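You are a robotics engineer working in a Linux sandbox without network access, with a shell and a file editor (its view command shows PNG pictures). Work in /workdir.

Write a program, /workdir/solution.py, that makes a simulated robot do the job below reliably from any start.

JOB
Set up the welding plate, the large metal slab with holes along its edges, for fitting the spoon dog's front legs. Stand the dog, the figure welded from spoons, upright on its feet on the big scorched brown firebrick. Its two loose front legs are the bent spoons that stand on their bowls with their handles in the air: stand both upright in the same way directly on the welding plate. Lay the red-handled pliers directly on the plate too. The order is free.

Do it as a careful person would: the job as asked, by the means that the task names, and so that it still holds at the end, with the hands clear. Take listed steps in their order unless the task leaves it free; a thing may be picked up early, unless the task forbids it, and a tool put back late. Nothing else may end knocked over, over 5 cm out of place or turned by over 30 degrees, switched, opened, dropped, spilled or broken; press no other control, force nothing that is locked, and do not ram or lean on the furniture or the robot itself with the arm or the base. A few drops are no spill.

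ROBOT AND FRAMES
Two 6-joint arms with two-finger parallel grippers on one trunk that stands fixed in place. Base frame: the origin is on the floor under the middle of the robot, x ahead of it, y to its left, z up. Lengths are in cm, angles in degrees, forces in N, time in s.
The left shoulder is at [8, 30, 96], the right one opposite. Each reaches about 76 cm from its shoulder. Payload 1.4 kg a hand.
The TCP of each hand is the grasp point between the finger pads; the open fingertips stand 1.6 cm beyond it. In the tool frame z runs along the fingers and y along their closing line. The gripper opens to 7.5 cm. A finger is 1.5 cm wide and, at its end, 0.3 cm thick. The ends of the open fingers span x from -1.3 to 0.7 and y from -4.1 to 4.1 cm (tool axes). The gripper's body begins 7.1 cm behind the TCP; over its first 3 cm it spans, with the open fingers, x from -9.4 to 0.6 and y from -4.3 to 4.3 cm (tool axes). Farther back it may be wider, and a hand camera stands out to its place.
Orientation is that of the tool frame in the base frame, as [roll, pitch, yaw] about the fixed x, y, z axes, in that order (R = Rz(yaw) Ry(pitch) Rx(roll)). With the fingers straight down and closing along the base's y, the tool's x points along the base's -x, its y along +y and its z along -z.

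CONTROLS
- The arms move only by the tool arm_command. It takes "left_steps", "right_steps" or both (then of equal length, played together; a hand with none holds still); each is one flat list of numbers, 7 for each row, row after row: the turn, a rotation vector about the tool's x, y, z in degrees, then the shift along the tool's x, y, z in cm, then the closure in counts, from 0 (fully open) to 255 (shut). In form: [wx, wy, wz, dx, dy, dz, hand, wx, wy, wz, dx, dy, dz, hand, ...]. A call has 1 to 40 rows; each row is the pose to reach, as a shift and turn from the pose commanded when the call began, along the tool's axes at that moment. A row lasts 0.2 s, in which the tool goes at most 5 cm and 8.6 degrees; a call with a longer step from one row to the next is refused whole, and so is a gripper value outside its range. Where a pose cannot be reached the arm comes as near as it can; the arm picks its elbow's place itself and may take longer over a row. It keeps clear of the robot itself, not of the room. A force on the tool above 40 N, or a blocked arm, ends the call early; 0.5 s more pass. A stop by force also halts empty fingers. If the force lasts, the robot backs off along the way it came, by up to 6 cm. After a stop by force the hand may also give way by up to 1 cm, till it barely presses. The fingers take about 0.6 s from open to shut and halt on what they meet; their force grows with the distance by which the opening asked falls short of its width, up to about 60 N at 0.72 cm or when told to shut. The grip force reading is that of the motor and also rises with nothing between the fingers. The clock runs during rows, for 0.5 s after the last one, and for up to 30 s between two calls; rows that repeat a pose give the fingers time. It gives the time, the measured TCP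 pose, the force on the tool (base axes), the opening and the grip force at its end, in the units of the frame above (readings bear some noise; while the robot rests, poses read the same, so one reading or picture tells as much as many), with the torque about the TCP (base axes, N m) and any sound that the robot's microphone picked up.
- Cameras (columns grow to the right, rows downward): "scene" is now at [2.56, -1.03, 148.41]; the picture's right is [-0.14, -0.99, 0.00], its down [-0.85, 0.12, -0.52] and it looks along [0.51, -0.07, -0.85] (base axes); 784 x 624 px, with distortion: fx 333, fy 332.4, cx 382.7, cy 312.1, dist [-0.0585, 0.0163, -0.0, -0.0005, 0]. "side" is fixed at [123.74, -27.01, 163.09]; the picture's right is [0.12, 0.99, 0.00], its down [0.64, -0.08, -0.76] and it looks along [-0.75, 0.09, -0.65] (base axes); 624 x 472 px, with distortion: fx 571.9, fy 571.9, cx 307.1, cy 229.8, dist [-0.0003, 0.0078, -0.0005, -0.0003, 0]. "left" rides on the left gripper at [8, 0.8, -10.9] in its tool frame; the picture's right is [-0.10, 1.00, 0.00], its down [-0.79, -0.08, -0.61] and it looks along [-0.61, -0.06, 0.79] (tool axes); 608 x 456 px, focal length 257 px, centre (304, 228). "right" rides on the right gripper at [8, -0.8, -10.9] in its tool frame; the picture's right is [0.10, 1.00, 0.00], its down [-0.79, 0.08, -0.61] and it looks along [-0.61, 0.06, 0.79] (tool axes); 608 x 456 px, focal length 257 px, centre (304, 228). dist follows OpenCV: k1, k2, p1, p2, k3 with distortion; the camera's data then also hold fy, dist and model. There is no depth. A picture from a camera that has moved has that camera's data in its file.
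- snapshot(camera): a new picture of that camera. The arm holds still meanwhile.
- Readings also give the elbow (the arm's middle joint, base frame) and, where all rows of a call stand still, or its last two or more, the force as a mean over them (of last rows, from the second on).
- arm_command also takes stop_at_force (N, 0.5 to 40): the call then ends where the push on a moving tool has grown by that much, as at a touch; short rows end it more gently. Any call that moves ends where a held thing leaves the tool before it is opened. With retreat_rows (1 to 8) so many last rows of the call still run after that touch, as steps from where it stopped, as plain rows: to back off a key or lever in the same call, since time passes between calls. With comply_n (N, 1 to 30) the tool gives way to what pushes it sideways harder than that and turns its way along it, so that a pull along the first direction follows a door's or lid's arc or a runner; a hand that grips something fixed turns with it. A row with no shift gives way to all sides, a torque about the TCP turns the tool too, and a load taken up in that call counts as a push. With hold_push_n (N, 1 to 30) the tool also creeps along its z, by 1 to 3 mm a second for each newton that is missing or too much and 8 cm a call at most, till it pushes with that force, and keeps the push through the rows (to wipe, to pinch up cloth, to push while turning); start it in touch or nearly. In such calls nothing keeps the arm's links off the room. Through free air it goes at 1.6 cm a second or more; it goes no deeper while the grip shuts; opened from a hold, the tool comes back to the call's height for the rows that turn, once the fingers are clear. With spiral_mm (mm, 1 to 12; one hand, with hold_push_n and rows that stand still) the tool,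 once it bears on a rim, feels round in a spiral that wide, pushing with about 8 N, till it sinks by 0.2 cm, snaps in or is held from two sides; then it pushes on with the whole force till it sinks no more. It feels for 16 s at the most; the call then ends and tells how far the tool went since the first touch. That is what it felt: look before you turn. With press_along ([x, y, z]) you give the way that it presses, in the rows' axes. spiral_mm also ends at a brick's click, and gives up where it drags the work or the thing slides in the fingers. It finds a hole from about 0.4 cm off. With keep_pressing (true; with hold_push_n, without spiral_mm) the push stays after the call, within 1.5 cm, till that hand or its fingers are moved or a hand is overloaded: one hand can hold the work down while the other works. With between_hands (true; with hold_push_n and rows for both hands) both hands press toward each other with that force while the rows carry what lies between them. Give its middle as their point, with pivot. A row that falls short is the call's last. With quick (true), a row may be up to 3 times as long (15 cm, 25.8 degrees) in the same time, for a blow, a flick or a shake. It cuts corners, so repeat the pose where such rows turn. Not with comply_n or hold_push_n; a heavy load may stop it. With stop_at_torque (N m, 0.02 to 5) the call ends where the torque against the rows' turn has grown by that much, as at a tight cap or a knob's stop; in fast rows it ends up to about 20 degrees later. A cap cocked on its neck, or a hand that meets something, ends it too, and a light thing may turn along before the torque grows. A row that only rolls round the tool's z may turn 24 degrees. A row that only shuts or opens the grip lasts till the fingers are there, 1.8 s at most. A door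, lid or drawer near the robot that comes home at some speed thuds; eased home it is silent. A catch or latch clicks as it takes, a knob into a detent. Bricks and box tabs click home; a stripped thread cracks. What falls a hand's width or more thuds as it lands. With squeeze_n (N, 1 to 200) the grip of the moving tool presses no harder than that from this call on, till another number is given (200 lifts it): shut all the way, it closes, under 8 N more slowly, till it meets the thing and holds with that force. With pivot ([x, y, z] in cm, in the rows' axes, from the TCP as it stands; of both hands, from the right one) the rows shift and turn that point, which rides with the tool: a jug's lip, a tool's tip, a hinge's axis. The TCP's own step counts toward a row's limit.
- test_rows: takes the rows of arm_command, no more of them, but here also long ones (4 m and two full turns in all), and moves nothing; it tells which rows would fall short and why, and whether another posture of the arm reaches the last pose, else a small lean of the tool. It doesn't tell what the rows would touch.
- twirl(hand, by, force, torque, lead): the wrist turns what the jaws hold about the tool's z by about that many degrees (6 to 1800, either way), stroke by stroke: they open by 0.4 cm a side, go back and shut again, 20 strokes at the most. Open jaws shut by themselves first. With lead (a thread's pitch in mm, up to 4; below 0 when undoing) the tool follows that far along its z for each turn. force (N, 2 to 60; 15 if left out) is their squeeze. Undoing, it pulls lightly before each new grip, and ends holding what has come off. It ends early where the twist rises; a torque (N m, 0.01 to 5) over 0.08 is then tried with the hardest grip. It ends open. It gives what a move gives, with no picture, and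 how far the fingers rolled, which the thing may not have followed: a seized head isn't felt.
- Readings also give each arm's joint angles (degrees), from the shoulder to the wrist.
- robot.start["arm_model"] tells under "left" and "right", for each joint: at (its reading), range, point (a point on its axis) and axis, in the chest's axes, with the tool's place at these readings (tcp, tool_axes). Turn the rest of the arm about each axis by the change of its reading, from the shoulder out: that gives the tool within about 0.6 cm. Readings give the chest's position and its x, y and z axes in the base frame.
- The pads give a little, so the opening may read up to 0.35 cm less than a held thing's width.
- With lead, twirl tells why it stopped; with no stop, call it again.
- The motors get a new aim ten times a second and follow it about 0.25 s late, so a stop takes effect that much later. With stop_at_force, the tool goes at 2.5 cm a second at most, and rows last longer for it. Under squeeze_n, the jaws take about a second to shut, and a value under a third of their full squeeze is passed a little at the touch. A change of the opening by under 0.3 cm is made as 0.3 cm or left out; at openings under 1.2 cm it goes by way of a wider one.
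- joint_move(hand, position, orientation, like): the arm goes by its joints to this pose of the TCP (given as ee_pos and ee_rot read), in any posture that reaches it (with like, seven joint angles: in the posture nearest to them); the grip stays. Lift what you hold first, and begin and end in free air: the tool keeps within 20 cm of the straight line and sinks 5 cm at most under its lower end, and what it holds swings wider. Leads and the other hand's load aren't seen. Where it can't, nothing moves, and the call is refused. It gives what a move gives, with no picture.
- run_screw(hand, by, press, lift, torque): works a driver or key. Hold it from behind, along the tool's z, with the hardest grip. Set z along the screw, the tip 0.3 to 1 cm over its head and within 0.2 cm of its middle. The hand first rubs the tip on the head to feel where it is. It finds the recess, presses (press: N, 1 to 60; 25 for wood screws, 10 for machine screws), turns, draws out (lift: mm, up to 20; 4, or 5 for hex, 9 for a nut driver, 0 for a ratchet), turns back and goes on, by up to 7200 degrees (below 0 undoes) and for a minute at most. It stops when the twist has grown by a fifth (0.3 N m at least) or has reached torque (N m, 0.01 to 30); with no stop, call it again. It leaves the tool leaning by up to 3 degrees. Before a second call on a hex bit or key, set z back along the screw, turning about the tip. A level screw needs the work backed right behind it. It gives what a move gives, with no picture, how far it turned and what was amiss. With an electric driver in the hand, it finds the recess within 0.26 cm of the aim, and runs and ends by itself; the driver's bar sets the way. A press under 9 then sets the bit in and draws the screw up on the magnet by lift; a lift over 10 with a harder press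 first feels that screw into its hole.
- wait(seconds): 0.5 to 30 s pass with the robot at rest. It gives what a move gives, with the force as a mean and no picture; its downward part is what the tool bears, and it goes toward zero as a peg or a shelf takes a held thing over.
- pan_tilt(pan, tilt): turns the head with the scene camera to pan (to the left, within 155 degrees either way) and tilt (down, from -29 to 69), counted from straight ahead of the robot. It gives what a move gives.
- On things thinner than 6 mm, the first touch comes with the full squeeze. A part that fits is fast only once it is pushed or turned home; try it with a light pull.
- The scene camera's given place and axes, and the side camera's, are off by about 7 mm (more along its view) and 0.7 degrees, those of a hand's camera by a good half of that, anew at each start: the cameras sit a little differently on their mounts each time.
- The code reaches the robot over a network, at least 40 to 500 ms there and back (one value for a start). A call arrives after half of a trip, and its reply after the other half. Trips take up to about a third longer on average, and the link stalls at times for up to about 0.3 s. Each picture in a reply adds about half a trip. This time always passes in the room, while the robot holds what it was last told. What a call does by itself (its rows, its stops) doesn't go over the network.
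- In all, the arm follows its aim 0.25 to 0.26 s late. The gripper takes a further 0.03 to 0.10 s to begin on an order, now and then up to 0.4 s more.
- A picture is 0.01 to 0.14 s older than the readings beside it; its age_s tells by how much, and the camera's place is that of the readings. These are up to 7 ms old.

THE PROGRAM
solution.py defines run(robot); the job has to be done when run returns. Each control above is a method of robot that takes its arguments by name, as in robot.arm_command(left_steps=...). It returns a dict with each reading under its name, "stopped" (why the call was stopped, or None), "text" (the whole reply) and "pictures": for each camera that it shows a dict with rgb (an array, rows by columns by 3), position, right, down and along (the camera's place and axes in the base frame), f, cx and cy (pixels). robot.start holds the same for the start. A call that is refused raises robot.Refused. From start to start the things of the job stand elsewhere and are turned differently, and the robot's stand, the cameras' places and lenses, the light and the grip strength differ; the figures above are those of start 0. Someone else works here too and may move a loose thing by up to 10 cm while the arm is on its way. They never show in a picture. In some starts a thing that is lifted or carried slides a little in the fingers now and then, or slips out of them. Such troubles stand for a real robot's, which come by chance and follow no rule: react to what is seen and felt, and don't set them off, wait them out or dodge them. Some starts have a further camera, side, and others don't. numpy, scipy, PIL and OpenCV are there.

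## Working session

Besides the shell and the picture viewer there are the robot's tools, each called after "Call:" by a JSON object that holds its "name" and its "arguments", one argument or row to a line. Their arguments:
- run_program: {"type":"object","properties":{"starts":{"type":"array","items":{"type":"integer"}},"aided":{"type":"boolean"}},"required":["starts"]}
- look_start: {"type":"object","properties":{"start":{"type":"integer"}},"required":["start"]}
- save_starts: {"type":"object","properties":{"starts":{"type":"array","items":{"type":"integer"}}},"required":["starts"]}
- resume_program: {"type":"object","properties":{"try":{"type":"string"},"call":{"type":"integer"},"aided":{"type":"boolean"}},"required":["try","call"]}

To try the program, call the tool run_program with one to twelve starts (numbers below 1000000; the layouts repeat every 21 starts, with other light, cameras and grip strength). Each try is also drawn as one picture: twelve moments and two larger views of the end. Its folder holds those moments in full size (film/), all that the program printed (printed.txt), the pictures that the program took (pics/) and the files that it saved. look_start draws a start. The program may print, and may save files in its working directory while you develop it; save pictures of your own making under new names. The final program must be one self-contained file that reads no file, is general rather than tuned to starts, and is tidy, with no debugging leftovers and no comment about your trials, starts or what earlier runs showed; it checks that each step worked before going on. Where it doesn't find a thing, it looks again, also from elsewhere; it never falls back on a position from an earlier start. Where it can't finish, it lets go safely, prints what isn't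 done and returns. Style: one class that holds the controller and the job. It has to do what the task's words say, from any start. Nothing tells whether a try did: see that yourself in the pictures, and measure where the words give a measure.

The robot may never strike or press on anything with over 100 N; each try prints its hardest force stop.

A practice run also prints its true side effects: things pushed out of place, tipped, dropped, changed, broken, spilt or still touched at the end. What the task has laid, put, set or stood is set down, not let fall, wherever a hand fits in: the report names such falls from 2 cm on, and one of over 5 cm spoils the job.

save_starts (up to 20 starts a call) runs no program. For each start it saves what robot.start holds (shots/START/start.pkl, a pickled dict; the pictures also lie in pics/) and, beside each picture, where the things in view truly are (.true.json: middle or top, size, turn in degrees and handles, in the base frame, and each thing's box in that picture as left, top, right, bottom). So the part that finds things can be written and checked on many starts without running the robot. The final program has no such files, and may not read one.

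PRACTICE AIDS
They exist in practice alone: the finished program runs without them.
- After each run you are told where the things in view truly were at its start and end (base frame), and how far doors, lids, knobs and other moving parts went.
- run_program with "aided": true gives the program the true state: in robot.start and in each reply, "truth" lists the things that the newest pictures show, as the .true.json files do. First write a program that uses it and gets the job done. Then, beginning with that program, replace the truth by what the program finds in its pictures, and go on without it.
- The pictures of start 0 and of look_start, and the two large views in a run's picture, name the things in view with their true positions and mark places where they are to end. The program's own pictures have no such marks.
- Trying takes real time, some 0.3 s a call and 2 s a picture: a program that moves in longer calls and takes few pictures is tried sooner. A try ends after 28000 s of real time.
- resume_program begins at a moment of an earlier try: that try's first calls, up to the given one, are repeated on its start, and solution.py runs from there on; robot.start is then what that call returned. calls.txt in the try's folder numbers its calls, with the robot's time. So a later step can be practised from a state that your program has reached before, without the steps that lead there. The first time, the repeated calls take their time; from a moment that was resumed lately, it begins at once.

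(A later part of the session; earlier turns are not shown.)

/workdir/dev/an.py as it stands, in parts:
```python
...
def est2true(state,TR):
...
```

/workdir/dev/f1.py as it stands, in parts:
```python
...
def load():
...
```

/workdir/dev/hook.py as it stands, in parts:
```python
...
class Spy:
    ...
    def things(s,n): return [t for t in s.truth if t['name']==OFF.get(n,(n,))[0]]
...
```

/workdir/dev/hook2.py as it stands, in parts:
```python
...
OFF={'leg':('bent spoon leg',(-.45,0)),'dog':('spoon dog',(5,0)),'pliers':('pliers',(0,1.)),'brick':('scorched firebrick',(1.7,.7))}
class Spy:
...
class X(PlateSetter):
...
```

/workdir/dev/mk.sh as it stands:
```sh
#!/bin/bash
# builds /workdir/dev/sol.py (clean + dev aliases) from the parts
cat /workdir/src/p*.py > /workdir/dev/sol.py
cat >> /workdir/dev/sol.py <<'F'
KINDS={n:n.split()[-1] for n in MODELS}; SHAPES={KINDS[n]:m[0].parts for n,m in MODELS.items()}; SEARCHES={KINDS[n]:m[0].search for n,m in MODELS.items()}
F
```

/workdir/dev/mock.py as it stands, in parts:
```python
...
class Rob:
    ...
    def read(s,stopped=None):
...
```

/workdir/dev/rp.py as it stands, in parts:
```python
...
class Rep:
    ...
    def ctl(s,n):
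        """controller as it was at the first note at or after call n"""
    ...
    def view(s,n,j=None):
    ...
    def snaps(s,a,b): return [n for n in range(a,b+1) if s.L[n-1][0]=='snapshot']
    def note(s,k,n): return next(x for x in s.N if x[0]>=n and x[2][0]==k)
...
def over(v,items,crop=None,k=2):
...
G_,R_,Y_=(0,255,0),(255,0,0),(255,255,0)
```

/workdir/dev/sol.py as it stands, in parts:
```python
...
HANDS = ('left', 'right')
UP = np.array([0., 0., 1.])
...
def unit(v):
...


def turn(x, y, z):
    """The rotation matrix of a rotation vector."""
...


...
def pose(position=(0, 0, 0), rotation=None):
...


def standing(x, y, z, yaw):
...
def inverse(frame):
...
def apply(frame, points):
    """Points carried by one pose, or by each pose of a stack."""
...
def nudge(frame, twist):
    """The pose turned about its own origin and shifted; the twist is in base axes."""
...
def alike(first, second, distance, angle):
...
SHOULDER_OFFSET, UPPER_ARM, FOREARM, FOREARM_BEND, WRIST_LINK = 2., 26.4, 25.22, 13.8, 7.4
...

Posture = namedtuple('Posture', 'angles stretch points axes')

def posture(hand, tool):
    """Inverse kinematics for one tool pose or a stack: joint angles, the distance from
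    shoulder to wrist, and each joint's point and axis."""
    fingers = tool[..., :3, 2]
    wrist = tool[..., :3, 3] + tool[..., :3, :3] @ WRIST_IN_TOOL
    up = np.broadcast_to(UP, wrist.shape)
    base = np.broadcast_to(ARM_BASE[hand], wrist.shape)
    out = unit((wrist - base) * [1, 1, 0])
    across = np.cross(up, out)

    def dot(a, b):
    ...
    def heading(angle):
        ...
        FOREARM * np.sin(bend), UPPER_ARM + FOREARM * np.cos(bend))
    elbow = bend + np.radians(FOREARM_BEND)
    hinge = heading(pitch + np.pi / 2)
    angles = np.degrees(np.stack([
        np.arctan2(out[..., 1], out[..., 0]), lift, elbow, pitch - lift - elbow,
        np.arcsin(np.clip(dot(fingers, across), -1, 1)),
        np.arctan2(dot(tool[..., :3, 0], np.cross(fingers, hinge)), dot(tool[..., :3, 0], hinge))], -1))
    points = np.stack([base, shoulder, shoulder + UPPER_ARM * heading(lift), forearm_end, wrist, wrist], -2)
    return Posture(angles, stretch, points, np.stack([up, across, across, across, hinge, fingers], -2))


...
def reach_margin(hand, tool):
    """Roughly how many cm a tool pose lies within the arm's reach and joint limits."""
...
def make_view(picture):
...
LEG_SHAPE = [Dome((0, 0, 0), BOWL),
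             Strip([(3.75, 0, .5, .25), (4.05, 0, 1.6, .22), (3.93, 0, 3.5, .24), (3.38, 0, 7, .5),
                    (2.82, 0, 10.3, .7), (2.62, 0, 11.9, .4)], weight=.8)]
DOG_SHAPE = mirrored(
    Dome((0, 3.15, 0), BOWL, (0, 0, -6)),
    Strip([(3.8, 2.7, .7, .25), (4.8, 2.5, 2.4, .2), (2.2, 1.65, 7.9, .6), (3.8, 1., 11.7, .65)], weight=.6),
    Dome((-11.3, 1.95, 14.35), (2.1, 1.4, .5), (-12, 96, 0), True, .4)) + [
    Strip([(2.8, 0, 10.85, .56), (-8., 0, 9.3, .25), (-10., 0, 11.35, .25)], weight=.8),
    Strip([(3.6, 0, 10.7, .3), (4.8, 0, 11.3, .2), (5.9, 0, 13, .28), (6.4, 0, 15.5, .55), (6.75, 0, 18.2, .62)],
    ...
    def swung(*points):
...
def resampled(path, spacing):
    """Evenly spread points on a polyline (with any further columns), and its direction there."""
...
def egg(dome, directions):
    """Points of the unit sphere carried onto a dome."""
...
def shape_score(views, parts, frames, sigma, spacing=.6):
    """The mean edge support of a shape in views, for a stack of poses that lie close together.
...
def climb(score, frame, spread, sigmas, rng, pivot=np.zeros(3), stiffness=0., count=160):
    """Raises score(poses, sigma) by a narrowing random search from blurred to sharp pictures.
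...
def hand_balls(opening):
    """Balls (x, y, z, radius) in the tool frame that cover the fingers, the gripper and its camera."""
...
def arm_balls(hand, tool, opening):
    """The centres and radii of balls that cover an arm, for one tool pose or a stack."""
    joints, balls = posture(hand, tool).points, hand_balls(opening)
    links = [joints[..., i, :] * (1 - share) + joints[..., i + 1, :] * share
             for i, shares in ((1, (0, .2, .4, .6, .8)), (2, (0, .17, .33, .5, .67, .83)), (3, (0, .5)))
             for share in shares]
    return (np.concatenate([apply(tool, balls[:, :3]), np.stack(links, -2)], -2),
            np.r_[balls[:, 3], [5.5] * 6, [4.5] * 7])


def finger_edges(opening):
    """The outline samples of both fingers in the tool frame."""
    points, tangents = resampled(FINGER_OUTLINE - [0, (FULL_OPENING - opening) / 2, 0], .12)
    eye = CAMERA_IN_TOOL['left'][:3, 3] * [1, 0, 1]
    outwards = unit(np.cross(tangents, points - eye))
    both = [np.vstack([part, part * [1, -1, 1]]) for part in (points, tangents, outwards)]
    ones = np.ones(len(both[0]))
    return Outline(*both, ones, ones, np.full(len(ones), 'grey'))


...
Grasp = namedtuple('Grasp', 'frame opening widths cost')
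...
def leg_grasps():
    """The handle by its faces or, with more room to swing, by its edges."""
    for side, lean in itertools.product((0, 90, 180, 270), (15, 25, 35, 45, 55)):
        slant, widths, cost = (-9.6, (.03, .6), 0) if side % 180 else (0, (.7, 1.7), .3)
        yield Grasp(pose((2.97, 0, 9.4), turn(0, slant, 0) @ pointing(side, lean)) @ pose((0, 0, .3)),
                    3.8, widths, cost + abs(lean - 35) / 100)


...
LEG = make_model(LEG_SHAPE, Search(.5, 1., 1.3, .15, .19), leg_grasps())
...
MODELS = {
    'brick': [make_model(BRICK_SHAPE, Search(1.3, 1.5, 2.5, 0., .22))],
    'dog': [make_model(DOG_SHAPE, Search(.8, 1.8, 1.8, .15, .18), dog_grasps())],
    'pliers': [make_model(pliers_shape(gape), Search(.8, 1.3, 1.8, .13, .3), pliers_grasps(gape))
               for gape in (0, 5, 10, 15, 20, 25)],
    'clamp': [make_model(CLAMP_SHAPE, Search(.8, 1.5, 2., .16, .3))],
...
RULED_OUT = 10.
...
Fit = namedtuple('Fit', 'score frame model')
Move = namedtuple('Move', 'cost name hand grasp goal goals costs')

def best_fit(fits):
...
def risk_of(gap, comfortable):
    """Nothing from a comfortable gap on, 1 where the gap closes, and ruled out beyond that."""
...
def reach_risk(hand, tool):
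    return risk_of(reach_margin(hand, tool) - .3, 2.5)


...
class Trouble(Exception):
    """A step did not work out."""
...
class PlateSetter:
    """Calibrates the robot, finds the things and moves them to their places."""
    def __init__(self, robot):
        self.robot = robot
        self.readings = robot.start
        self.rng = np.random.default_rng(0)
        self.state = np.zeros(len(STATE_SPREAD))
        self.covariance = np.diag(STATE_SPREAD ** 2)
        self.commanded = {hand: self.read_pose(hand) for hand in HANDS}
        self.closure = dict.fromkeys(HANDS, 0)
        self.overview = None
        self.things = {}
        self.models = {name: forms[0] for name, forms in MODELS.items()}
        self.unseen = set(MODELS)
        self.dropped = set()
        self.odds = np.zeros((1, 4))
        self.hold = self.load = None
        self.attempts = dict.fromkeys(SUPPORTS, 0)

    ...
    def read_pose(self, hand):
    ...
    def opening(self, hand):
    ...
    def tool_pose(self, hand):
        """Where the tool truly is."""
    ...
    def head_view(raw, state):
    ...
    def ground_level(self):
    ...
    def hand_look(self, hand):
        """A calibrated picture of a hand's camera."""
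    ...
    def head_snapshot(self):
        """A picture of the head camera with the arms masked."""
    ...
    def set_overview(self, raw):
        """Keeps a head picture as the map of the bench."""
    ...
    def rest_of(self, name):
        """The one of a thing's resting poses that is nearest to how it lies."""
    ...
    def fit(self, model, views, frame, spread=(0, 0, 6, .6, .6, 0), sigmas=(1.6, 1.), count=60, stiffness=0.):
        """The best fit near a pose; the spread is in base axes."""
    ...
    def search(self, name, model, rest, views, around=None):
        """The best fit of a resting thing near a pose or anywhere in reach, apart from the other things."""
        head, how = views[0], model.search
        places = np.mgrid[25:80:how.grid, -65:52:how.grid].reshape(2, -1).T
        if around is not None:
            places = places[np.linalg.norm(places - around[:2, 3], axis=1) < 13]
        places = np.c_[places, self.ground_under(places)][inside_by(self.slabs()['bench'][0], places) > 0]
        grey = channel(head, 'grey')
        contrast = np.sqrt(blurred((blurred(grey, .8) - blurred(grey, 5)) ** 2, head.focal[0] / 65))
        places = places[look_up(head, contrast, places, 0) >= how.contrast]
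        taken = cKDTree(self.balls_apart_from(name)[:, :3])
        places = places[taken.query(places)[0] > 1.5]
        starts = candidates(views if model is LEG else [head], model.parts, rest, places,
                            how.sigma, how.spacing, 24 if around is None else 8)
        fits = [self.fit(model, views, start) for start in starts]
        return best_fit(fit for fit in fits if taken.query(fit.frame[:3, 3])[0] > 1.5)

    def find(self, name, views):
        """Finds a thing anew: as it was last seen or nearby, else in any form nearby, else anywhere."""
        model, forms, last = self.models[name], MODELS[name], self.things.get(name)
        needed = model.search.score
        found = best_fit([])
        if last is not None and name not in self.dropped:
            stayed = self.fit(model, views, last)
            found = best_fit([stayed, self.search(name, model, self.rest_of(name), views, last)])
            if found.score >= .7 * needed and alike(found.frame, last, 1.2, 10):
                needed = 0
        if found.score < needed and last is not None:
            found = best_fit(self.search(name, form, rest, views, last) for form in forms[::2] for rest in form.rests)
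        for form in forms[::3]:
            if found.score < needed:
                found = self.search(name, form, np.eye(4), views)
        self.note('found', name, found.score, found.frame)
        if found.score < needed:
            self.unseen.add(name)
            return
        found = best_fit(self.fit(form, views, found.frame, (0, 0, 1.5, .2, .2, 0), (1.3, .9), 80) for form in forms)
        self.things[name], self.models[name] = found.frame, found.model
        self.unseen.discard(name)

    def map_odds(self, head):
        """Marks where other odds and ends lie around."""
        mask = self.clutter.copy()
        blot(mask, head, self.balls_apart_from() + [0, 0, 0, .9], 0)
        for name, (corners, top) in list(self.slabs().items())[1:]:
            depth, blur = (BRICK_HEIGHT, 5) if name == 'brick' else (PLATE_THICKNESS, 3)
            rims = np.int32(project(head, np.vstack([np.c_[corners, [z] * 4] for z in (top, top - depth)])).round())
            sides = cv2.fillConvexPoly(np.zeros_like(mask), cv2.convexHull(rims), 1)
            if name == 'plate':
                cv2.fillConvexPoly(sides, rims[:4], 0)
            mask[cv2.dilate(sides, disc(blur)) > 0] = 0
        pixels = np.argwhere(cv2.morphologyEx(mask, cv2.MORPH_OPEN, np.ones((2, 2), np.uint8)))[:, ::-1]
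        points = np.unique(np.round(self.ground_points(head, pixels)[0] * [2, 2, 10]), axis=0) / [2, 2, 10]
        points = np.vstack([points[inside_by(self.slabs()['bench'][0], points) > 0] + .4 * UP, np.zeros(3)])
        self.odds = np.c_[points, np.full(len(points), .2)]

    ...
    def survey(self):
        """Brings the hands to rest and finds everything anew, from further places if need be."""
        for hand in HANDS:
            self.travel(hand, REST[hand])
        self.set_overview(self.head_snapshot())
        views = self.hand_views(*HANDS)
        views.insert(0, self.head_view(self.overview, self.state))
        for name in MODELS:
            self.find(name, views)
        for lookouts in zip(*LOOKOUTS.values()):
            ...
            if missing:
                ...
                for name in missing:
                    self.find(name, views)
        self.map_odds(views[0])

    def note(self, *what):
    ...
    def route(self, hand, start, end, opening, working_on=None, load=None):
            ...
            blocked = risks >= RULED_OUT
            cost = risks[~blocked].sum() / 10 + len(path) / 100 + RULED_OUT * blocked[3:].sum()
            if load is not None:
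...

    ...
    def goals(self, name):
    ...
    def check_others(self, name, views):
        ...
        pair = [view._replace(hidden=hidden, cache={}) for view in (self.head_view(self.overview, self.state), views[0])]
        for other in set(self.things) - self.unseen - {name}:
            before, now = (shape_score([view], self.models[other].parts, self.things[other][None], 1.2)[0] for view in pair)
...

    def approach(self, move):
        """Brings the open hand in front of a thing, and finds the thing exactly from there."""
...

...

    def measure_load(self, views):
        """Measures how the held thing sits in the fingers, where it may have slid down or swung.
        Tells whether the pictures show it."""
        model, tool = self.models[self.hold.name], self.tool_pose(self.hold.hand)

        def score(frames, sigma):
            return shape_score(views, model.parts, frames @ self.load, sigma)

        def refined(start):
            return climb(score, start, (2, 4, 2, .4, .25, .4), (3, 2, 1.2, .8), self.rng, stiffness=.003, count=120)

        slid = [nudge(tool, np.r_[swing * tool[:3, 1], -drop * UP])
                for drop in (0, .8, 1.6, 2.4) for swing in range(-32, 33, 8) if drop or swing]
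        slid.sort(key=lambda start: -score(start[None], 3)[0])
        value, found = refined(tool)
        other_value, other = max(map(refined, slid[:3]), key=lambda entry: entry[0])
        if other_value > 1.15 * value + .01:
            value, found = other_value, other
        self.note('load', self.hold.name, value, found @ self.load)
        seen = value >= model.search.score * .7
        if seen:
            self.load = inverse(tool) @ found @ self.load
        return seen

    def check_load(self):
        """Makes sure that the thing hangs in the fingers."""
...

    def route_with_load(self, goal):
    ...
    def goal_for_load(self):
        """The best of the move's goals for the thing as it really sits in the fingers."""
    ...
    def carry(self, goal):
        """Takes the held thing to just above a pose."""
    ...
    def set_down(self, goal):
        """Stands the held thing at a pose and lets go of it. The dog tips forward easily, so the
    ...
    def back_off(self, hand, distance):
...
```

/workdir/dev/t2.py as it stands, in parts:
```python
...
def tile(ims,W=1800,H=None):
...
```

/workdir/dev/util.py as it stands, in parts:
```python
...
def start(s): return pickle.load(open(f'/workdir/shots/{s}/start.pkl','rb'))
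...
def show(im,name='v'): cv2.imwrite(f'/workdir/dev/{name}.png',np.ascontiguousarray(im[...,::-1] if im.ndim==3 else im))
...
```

View /workdir/runs/016_start6/film.png

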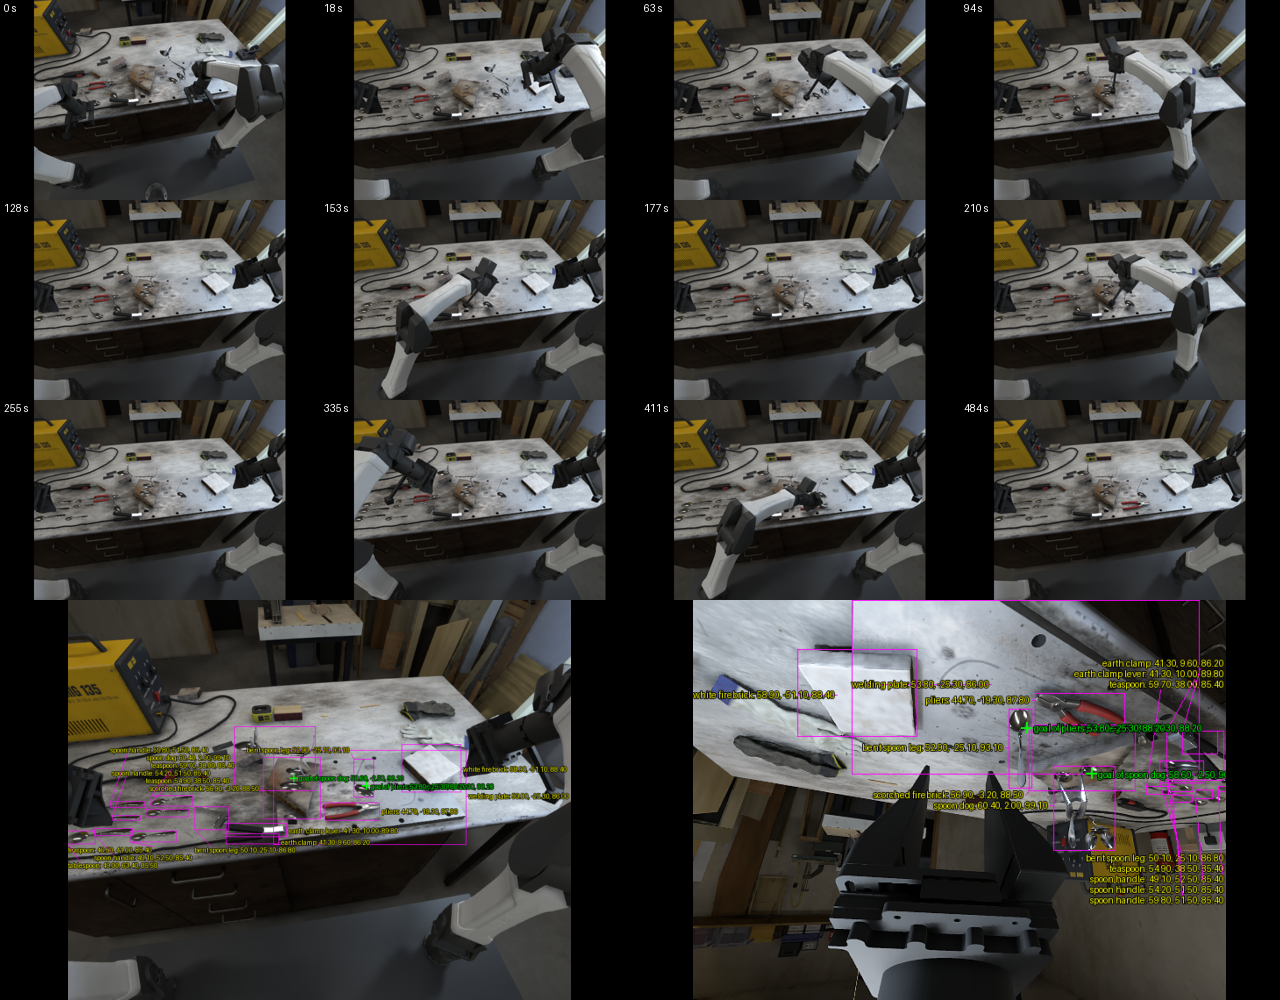

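```bash
cd /workdir/dev && export OMP_NUM_THREADS=1 OPENBLAS_NUM_THREADS=1; python tr.py 6 128 142 right leg | cut -c1-190; cat > q.py <<'E'
from rp import *
R=Rep('1'); ims=[]
n=R.snaps(1,93)[-1]; j=R.ctl(90); F=R.note('move',88)[4]['first leg']
n0=[m for m in R.snaps(1,88) if R.L[m-1][1]['camera']=='scene'][-1]
for m in (n0,n): ims.append(over(R.view(m),[('leg',F,G_)],40,3))
nt=[x for x in R.N if x[2][0]=='load' and x[2][1]=='pliers'][-1]
for m in R.snaps(1,nt[0])[-3:]: ims.append(over(R.view(m),[('pliers',nt[2][3],G_)],20,1 if R.L[m-1][1]['camera']=='left' else 3))
show(tile(ims,1300,380))
E
python q.py
```

```text
129 t264.6 rows 7 [51.46 18.67 96.35] w 3.63 g 0.0 Fz -3.0 ([48.9, 16.6, 91.1], 25.0, 0, 85.0)  []
130 t265.6 rows 2 [51.66 18.61 95.99] w 3.63 g 0.1 Fz -1.9 ([48.9, 16.6, 91.1], 25.0, 0, 85.0)  []
131 t266.7 rows 2 [51.68 18.64 95.71] w 3.63 g 0.1 Fz -1.6 ([48.9, 16.6, 91.1], 25.0, 0, 85.0)  []
132 t268.9 rows 7 [51.72 18.64 95.68] w 1.14 g 58.3 Fz 0.1 ([48.9, 16.6, 91.1], 25.0, 0, 85.0)  []
133 t271.1 rows 7 [50.88 17.94 97.49] w 1.14 g 58.3 Fz -3.6 ([48.1, 15.7, 92.9], 25.0, 2, 86.7)  []
134 t272.1 rows 2 [51.04 17.83 98.31] w 1.14 g 58.7 Fz -1.3 ([48.2, 15.8, 93.6], 25.0, 1, 87.5)  []
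135 t273.2 rows 2 [50.91 17.95 98.67] w 1.14 g 57.8 Fz 1.9 ([48.2, 15.8, 93.9], 25.0, 0, 87.8)  []
139 t279.3 rows 33 [ 50.81  17.88 101.01] w 0.0 g 44.4 Fz 0.2 ([50.2, 19.1, 91.5], 21.0, 34, 84.2) stopped in row 4 (right hand): the held  ['right hand out of reach, approached as far as th
140 t282.9 rows 11 [ 50.85  17.82 100.97] w 3.9 g 0.1 Fz 0.1 ([50.8, 25.1, 86.8], -34.0, 94, 83.2)  []
141 t284.5 rows 5 [ 48.17  16.43 102.95] w 3.9 g 0.1 Fz 4.4 ([50.8, 25.1, 86.8], -34.0, 94, 83.2)  []
142 t289.9 rows 22 [ 36.87 -44.64 109.7 ] w 3.9 g 0.0 Fz -1.0 ([52.9, -25.1, 93.1], 41.0, 0, 87.0)  []
```

View /workdir/dev/v.png

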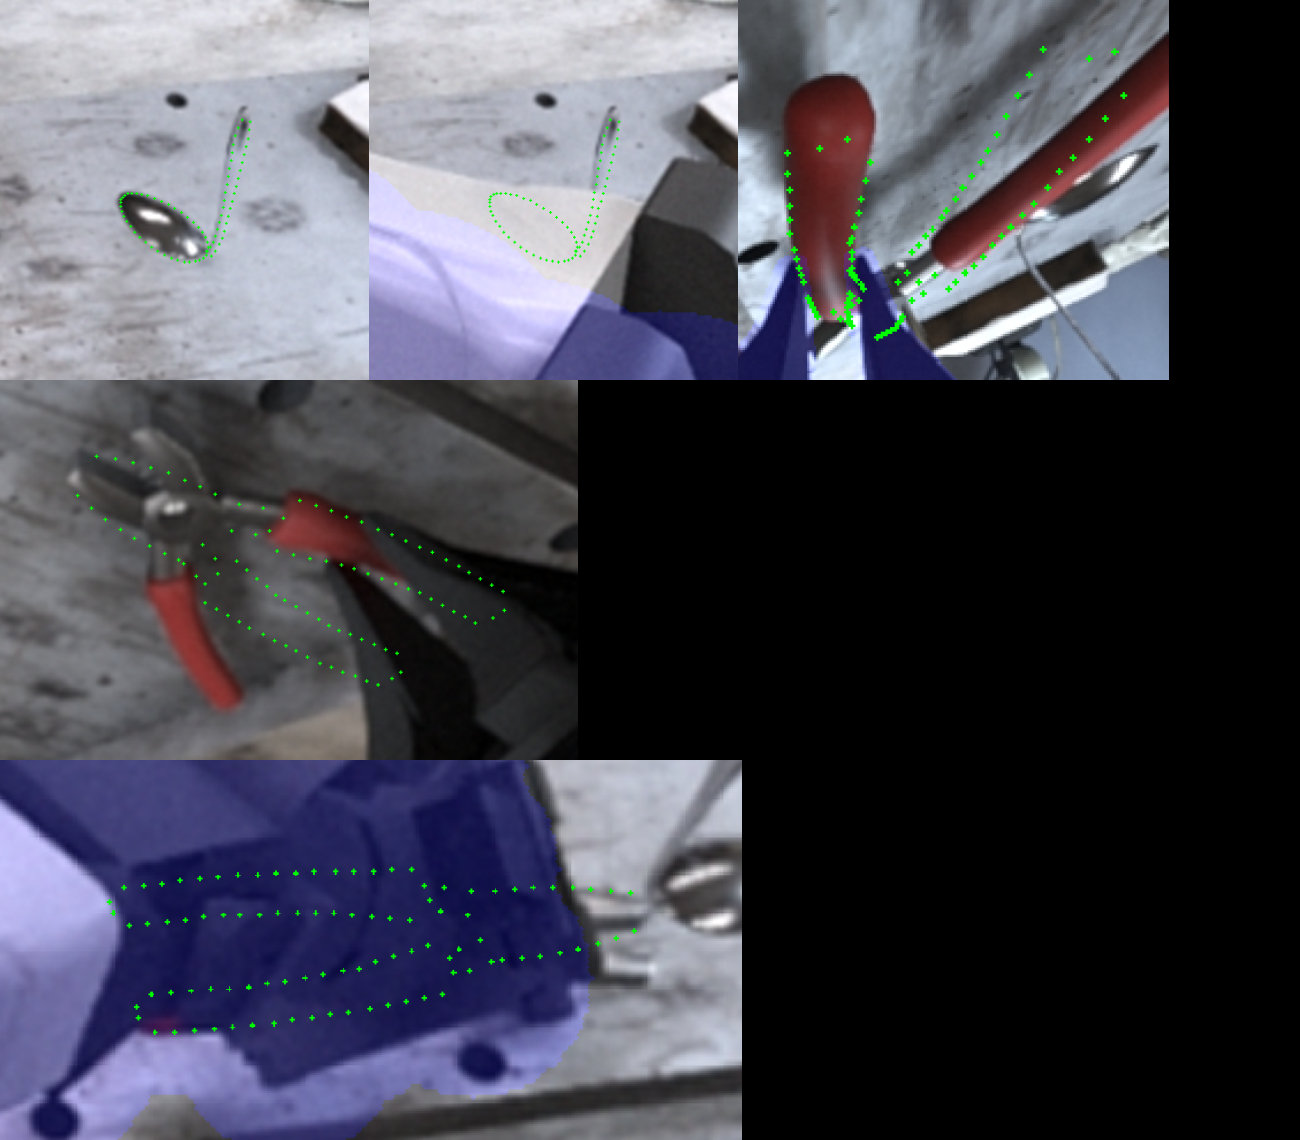

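```bash
cd /workdir/dev && export OMP_NUM_THREADS=1 OPENBLAS_NUM_THREADS=1; cat > q.py <<'E'
from rp import *
R=Rep('6'); print(R.L[138][2]['text'][-420:]); j=R.ctl(135); print('margin at 135',reach_margin('right',j.read_pose('right')),'139',reach_margin('right',R.ctl(140).read_pose('right')),R.L[138][2]['right_joint angles'])
ims=[]
for s in '1','4','6':
    R=Rep(s)
    for nt in [x for x in R.N if x[2][0]=='load' and x[2][1]=='pliers'][:1]:
        for m in R.snaps(1,nt[0])[-3:-2]: ims.append(over(R.view(m),[('pliers',nt[2][3],G_)],30,1))
    m=R.snaps(1,len(R.L)); m=[k for k in m if R.L[k-1][1]['camera']=='scene'][-1]; ims.append(over(R.view(m),[('pliers',R.N[-1][4]['pliers'],G_)],22,3))
R=Rep('1')
for m in (93,): 
    m=R.snaps(1,m)[-1]; ims.append(over(R.view(m),[],None,1)[150:,150:])
show(tile(ims,1300,280))
E
python q.py
```

```text
ight hand out of reach, approached as far as the arm can: row 3 (row 3: the arm is stretched; short by 1.7 cm and 0.0 degrees)
right joints allow a turn about the tool's z of: [100.0, 0.0]
chest position: [0.01, -0.0, 96.0]
chest axes: [[1.0, 0.0, 0.0], [0.0, 1.0, 0.0], [0.0, 0.0, 1.0]]
head pan, tilt: [-8.0, 52.1]
stopped in row 4 (right hand): the held thing left the tool; the commanded pose is now the measured one
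margin at 135 0.8321752042032884 139 -0.02452787371397136 [51.1, 62.7, 0.0, 18.2, 44.3, 112.0, 19.9]
```

View /workdir/dev/v.png

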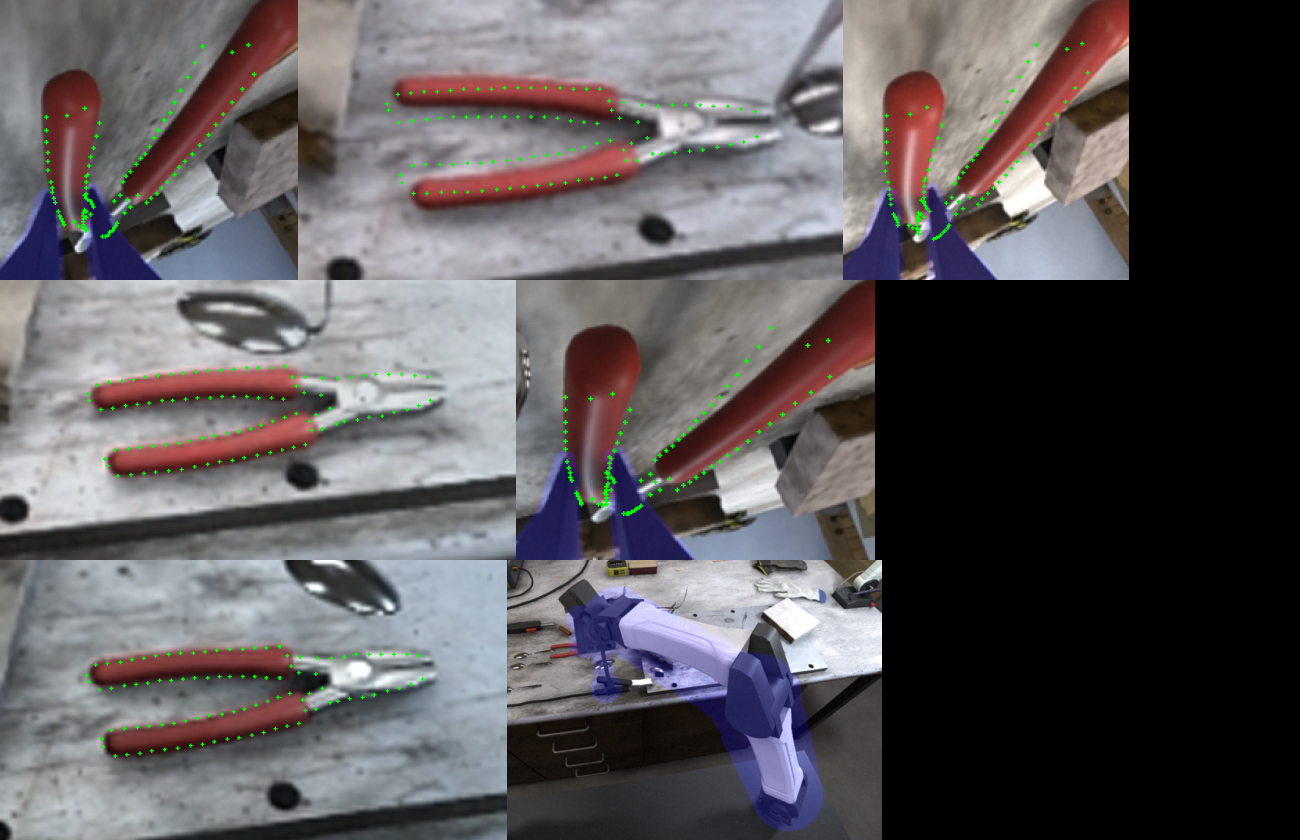

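```bash
cd /workdir/dev && export OMP_NUM_THREADS=1 OPENBLAS_NUM_THREADS=1; cat > rests.py <<'E'
from rp import *
from scipy.spatial import ConvexHull
def surf(parts):
    P=[];W=[]
    for p in parts:
        if isinstance(p,Dome):
            d=unit(np.random.default_rng(0).normal(size=(1500,3))); 
            if not p.closed: d[:,2]=abs(d[:,2]); a=np.radians(np.arange(0,360,4)); d=np.vstack([d,np.c_[np.cos(a),np.sin(a),0*a]])
            q=egg(p,d); P.append(q); W.append(np.full(len(q),np.pi*p.radii[0]*p.radii[1]*(1.6 if p.closed and p.radii[0]>3 else 1)*.13/len(q)))
        else:
            s,t=resampled(p.path,.1); 
            for sg in(1,-1): P.append(s[:,:3]+sg*s[:,3:]*[0,1,0]); W.append(s[:,3]*.1*.22)
    P=np.vstack(P);W=np.concatenate(W); return P,W@P/W.sum()
def rests(parts):
    P,c=surf(parts); H=ConvexHull(P); V=P[H.vertices]; rng=np.random.default_rng(1); out=[]
    h=lambda n:(c@n.T-(V@n.T).min(0))
    for n in unit(rng.normal(size=(400,3))):
        s=.05
        for _ in range(260):
            c_=unit(n+rng.normal(size=(40,3))*s); v=h(c_); 
            if v.min()<h(n[None])[0]: n=c_[v.argmin()]
            else: s*=.7
            if s<1e-4: break
        for o in out:
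            if o[0]@n>.995: o[1]+=1; break
        else: out.append([n,1])
    print('com',c)
    for n,k in sorted(out,key=lambda o:-o[1]): print(n.round(3),k,'tilt %.0f h %.2f origin z %.2f'%(np.degrees(np.arccos(n[2])),h(n[None])[0],-(V@n).min()))
rests(LEG_SHAPE); rests(DOG_SHAPE)
R=Rep('6'); print([t for t in R.TR[-1] if 'leg' in t['name']])
E
python rests.py
```

```text
com [1.35 0.01 3.29]
[ 0.    0.99 -0.13] 154 tilt 97 h 1.58 origin z 1.98
[-0.05 -0.99 -0.12] 153 tilt 97 h 1.56 origin z 2.02
[-0.  0.  1.] 34 tilt 0 h 3.29 origin z 0.00
[-0.13  0.99 -0.1 ] 17 tilt 96 h 1.59 origin z 2.09
[ 0.89  0.07 -0.46] 13 tilt 117 h 2.83 origin z 3.14
[-0.99 -0.   -0.15] 10 tilt 99 h 2.58 origin z 4.42
[-0.18 -0.98 -0.09] 7 tilt 95 h 1.58 origin z 2.13
[ 0.07 -0.99 -0.14] 4 tilt 98 h 1.58 origin z 1.96
[ 0.87  0.22 -0.45] 2 tilt 116 h 2.80 origin z 3.09
[ 0.89 -0.04 -0.46] 2 tilt 117 h 2.82 origin z 3.14
[ 0.84  0.33 -0.43] 1 tilt 115 h 2.75 origin z 3.03
[ 0.27  0.94 -0.19] 1 tilt 101 h 1.72 origin z 1.99
[-0.38 -0.93 -0.07] 1 tilt 94 h 1.66 origin z 2.39
[ 0.88 -0.17 -0.45] 1 tilt 117 h 2.81 origin z 3.11
com [-3.65  0.01  7.96]
[-0.11  0.97 -0.2 ] 152 tilt 102 h 3.80 origin z 5.03
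[-0.11 -0.97 -0.2 ] 148 tilt 102 h 3.78 origin z 5.03
[0.6 0.  0.8] 54 tilt 37 h 6.26 origin z 2.12
[ 0.1  -0.   -0.99] 32 tilt 174 h 9.15 origin z 17.42
[-0.99 -0.    0.12] 13 tilt 83 h 9.06 origin z 4.46
[0.61 0.43 0.67] 1 tilt 48 h 6.81 origin z 3.75
[{'name': 'bent spoon leg', 'centre': [50.1, 25.1, 86.8], 'size': [7.7, 4.1, 12.1], 'yaw': -28.0, 'tilt': 94, 'foot_top_z': [83.2, 90.4]}, {'name': 'bent spoon leg', 'centre': [52.9, -25.1, 93.1], 'size': [7.7, 4.1, 12.1], 'yaw': 41.0, 'tilt': 0, 'foot_top_z': [87.0, 99.1]}]
```

```bash
cd /workdir/dev && export OMP_NUM_THREADS=1 OPENBLAS_NUM_THREADS=1; cat > q.py <<'E'
from rp import *
R=Rep('6'); ns=R.snaps(140,157); print([(n,R.L[n-1][1]['camera']) for n in ns])
j=R.ctl(150); V=[R.view(n) for n in ns if R.L[n-1][1]['camera']!='right']
def lying(n,z):
    n=unit(np.array(n,float)); ax=np.cross(n,UP); return pose((0,0,z),turn(*(unit(ax)*np.degrees(np.arccos(n[2])))))
c=apply(inverse(est2true(j.state,R.TR)),np.array([50.1,25.1,86.8])); res=[]
for sg in (1,-1):
    r=lying((-.05,sg*.99,-.1),2.)
    for yaw in range(0,360,15):
        F=standing(0,0,0,yaw)@r; F[:2,3]=c[:2]-(F[:3,:3]@[.45,0,6.1])[:2]; F[2,3]+=j.ground_level(); res.append(j.fit(LEG,V,F,(0,0,6,.6,.6,0),(2.5,1.5,1))[:2])
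res.sort(key=lambda r:-r[0]); print([round(r[0],2) for r in res[:8]])
for k in range(3):
    sc,F=climb(lambda f,s:shape_score(V,LEG_SHAPE,f,s),res[0][1],(3,3,8,.3,.3,.3),(1.5,1.2,1,.8),j.rng,pivot=np.array([1.5,0,5]),count=300); print(sc,F[2,:3],F[2,3]-j.ground_level(),apply(F,[.45,0,6.1])-c)
print([round(shape_score([v],LEG_SHAPE,F[None],1.)[0],2) for v in V])
show(tile([over(v,[('leg',F,G_)],25,3) for v in V],1300,330))
E
python q.py
```

```text
[(143, 'scene'), (144, 'left'), (145, 'right'), (147, 'left'), (150, 'right'), (153, 'left'), (156, 'right')]
[np.float64(0.16), np.float64(0.15), np.float64(0.12), np.float64(0.11), np.float64(0.1), np.float64(0.1), np.float64(0.1), np.float64(0.08)]
0.19165490577218056 [ 0.84 -0.52 -0.13] 0.24181750000694535 [ 3.17  1.13 -1.97]
0.1515708109167102 [ 0.09 -1.   -0.05] 2.138367954980694 [2.76 1.62 0.07]
0.1764120579983801 [-0.02 -0.99 -0.12] 2.5352488792685506 [2.45 1.43 0.01]
[np.float64(0.22), np.float64(0.14), np.float64(0.19), np.float64(0.08)]
```

View /workdir/dev/v.png

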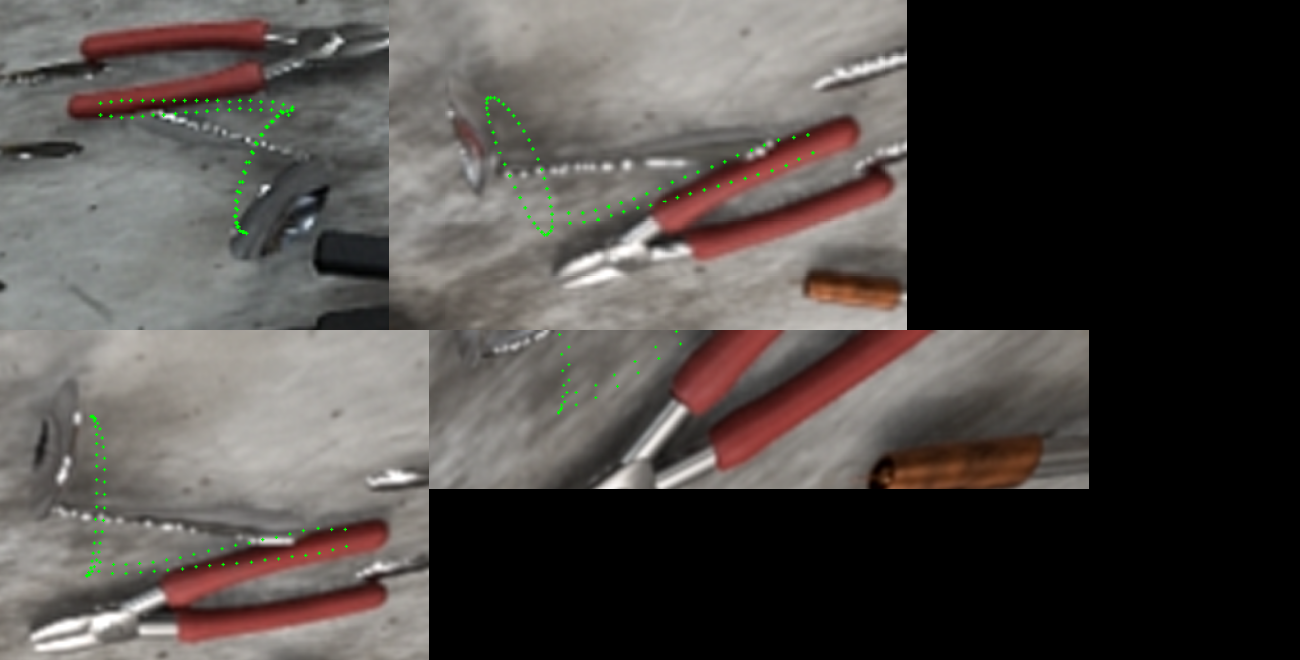

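```bash
cd /workdir/src && python - <<'E'
def sub(f,a,b,c=1):
    p=open(f).read(); assert p.count(a)>=1,(f,a); open(f,'w').write(p.replace(a,b))
sub('p1_geometry.py',"'angles stretch points axes')","'angles stretch points axes corner')")
sub('p1_geometry.py',"""shoulder to wrist, and each joint's point and axis.""","""shoulder to wrist, each joint's point and axis, and the corner of the L-shaped forearm.""")
sub('p1_geometry.py',"""    return Posture(angles, stretch, points, np.stack([up, across, across, across, hinge, fingers], -2))""",
"""    corner = forearm_end - FOREARM * np.cos(np.radians(FOREARM_BEND)) * heading(lift + elbow)
    return Posture(angles, stretch, points, np.stack([up, across, across, across, hinge, fingers], -2), corner)""")
p=open('p4_hand.py').read()
a=p.index("    joints, balls = posture"); b=p.index("def finger_edges")
p=p[:a]+'''    arm, balls = posture(hand, tool), hand_balls(opening)
    shoulder, elbow, forearm_end, wrist = (arm.points[..., i, :] for i in (1, 2, 3, 4))
    links = [*np.linspace(shoulder, elbow, 6), *np.linspace(arm.corner, forearm_end, 7), (forearm_end + wrist) / 2]
    return (np.concatenate([apply(tool, balls[:, :3]), np.stack(links, -2)], -2),
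            np.r_[balls[:, 3], [5.5] * 6, [4.5] * 8])


'''+p[b:]
open('p4_hand.py','w').write(p)
sub('p4b_grasps.py',"(0, (.7, 1.7), .3)","(0, (.7, 1.7), .8)")
sub('p5_class.py',"    return risk_of(reach_margin(hand, tool) - .3, 2.5)","    return 1.5 * risk_of(reach_margin(hand, tool) - .4, 2.8)")
sub('p5_class.py',"""        self.dropped = set()
""","""        self.dropped = set()
        self.doubted = set()
        self.sightings = {}
""")
sub('p5_class.py',"Move = namedtuple","Sighting = namedtuple('Sighting', 'frame views')\nMove = namedtuple")
sub('p7_plan.py',"cost = risks[~blocked].sum() / 10 + len(path) / 100 + RULED_OUT * blocked[3:].sum()","cost = np.minimum(risks, RULED_OUT).sum() / 10 + len(path) / 100 + RULED_OUT * blocked[3:].sum()")
p=open('p6_survey.py').read()
a=p.index("        fits = [self.fit(model, views, start) for start in starts]"); b=p.index("    def map_odds")
p=p[:a]+'''        fits = [self.fit(model, views, start) for start in starts]
        return best_fit(self.novelty(name, fit) for fit in fits if taken.query(fit.frame[:3, 3])[0] > 1.5)

    def novelty(self, name, fit):
        """A fit without the part of its score that the place had while the thing was seen elsewhere."""
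        earlier = self.sightings.get(name)
        if earlier is None or alike(fit.frame, earlier.frame, 2.5, 30):
            return fit
        before = self.fit(fit.model, earlier.views, fit.frame, (0, 0, 1, .15, .15, 0), (1.,), 20).score
        return fit._replace(score=fit.score - max(before - .08, 0))

    def best_form(self, name, views, frame):
        """The best fit of any of a thing's forms close to a pose."""
        return best_fit(self.fit(form, views, frame, (0, 0, 3, .4, .4, 0), (1.6, 1., .9), 80) for form in MODELS[name])

    def find(self, name, views):
        """Finds a thing anew: as it was last seen or nearby, else in any form nearby, else anywhere."""
        model, forms, last = self.models[name], MODELS[name], self.things.get(name)
        needed = model.search.score
        found = best_fit([])
        if last is not None and name not in self.dropped:
            found = best_fit([self.best_form(name, views, last), self.search(name, model, self.rest_of(name), views, last)])
            if found.score >= .7 * needed and alike(found.frame, last, 1.2, 10):
                needed = 0
        if found.score < needed and last is not None:
            found = best_fit(self.search(name, form, rest, views, last) for form in forms[::2] for rest in form.rests)
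        for form in forms[::3]:
            if found.score < needed:
                found = self.search(name, form, np.eye(4), views)
        self.note('found', name, found.score, found.frame)
        if found.score < needed:
            self.unseen.add(name)
            return
        _, self.things[name], self.models[name] = self.best_form(name, views, found.frame)
        self.unseen.discard(name)

'''+p[b:]
p=p.replace('''        self.map_odds(views[0])
''','''        self.sightings.update({name: Sighting(self.things[name], views[:3]) for name in set(MODELS) - self.unseen})
        self.map_odds(views[0])
''')
open('p6_survey.py','w').write(p)
p=open('p9_job.py').read()
a=p.index("        for other in set(self.things)"); b=p.index("    def approach")
p=p[:a]+'''        for other in [other for other in self.things if other not in {name, *self.unseen, *self.doubted}]:
            before, now = (shape_score([view], self.models[other].parts, self.things[other][None], 1.2)[0] for view in pair)
            self.note('other', other, before, now)
            if before > .15 and now < before / 3:
                self.doubted.add(other)
                self.find(other, views)
                raise Trouble(f'the {other} seems to have been moved')

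'''+p[b:]
a=p.index("    def measure_load"); b=p.index("    def check_load")
p=p[:a]+'''    def measure_load(self, views):
        """Measures how the held thing sits in the fingers, where it may have slid down or swung.
        Tells whether the pictures show it."""
        name, tool = self.hold.name, self.tool_pose(self.hold.hand)

        def score(model):
            return lambda tools, sigma: shape_score(views, model.parts, tools @ self.load, sigma)

        def refined(start, model=self.models[name]):
            return Fit(*climb(score(model), start, (2, 4, 2, .4, .25, .4), (3, 2, 1.2, .8), self.rng,
                              stiffness=.003, count=120), model)

        slid = [nudge(tool, np.r_[swing * tool[:3, 1], -drop * UP])
                for drop in (0, .8, 1.6, 2.4) for swing in range(-32, 33, 8) if drop or swing]
        slid.sort(key=lambda start: -score(self.models[name])(start[None], 3)[0])
        found, other = best_fit(refined(tool, form) for form in MODELS[name]), best_fit(map(refined, slid[:3]))
        if other.score > 1.15 * found.score + .01:
            found = other
        self.note('load', name, found.score, found.frame @ self.load)
        seen = found.score >= found.model.search.score * .7
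        if seen:
            self.load, self.models[name] = inverse(tool) @ found.frame @ self.load, found.model
        return seen

'''+p[b:]
open('p9_job.py','w').write(p)
E
cd ../dev && cat > hook3.py <<'E'


def restore(robot,run,call):
    st,L,N=pickle.load(open('/workdir/runs/%s/log2.pkl'%run,'rb')); r=Spy(robot); s=X(r)
    nt=[x for x in N if x[0]<=call][-1]; s.state=nt[3].copy(); s.things=dict(nt[4]); s.load=nt[5]; s.unseen=set(); s.covariance=[x for x in N if x[2][0]=='head' and x[0]<=call][-1][2][1].copy()
    s.readings=st; s.commanded={h:s.read_pose(h) for h in HANDS}
    import glob
    files=[f for f in sorted(glob.glob('/workdir/runs/%s/pics/*.png'%run)) if '/000_' not in f]; k_=0; mv=[x for x in N if x[2][0]=='move' and x[0]<=call][-1]
    shots=[i for i,l in enumerate(L[:mv[0]]) if l[0]=='snapshot']; first=max(i for i in shots if L[i][1]['camera']=='scene'); views=[]
    for i,(n,k,rep) in enumerate(L[:call]):
        if n!='snapshot': s.readings=rep
        else:
            if first<=i<first+3:
                c=k['camera']; p=dict(rep['pictures'][c]); p['rgb']=cv2.imread(files[k_])[...,::-1].copy(); s.snapshot=lambda c:make_view(p)
                if c=='scene': s.set_overview(PlateSetter.head_snapshot(s)); views.append(s.head_view(s.overview,s.state))
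                else: views.append(s.hand_look(c)[0])
                del s.snapshot
            k_+=1
        for h in HANDS:
            if h+'_steps' in k:
                w=k[h+'_steps'][-7:]; s.closure[h]=w[6]; s.commanded[h]=s.read_pose(h) if rep['stopped'] or 'out of reach' in rep['text'] else s.commanded[h]@pose(w[3:6],turn(*w[:3]))
    now=s.things; s.things=dict(mv[4]); s.sightings={n:Sighting(F,views) for n,F in s.things.items()}; s.map_odds(views[0]); s.things=now
    s.state=nt[3].copy(); c,name,hand,g,goal=mv[2][1]; move=Move(c,name,hand,Grasp(*g),goal,*s.goals(name))
    return r,s,move
def save(r,s): pickle.dump(({k:v for k,v in r.start.items() if k!='pictures'},r.log,s.notes),open('log2.pkl','wb'))
def tell(s,h,tag,name):
    ts=[t for t in s.robot.truth if t['name']==OFF[name][0]]; p=s.tool_pose(h)[:3,3]; t=min(ts,key=lambda t:np.linalg.norm(p-t['centre']))
    print(tag,'z%.1f w%.2f'%(p[2],s.opening(h)),t['centre'],t['yaw'],t['tilt'],t['foot_top_z'][0],end='; ')
E
cat > e4.py <<'E'
def run(robot):
    r,s,m=restore(robot,'016_start6',138); s.hold=m; h=m.hand
    try:
        goal=s.goal_for_load(); P=s.route_with_load(goal)[1]; print(reach_margin(h,P)[:6],P[:8,2,3])
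        s.carry(goal); tell(s,h,'carried','leg'); s.check_load(); s.set_down(goal); s.back_off(h,7); tell(s,h,'set','leg')
    except Trouble as e: print(e); tell(s,h,'tr','leg')
    save(r,s)
E
./mk.sh; export OMP_NUM_THREADS=1 OPENBLAS_NUM_THREADS=1; cat > q.py <<'E'
from rp import *
R=Rep('1'); m=R.snaps(1,93)[-1]; a=over(R.view(m),[],None,1)[120:,150:]
m=R.snaps(1,160)[-1]; show(tile([a,over(R.view(m),[],None,1)[120:,:600]],1300))
E
python q.py & python mock.py 6 "dict(slip=(2,15))"; wait; cat sol.py hook2.py hook3.py e4.py > ../solution.py
```

```text
dogR 2.1[58,-4,90 y-109 az-57>-15 l55 r7.9/4.5] firL 4.6[45,-11,87 y-40 az25>-40 l45 r12.0/3.2] !! the left arm stopped: the held thing left the tool firR 3.5[58,-35,87 y20 az25>19 l54 r3.7/10.0] secL 2.7[45,-13,87 y59 az-18>-20 l45 r14.0/4.1] secR 0.7[50,-36,87 y59 az-16>-16 l36 r10.4/11.5] pliL 2.1[44,-17,87 y-100 az-37>-47 l30 r9.2/2.8] calls 102
```

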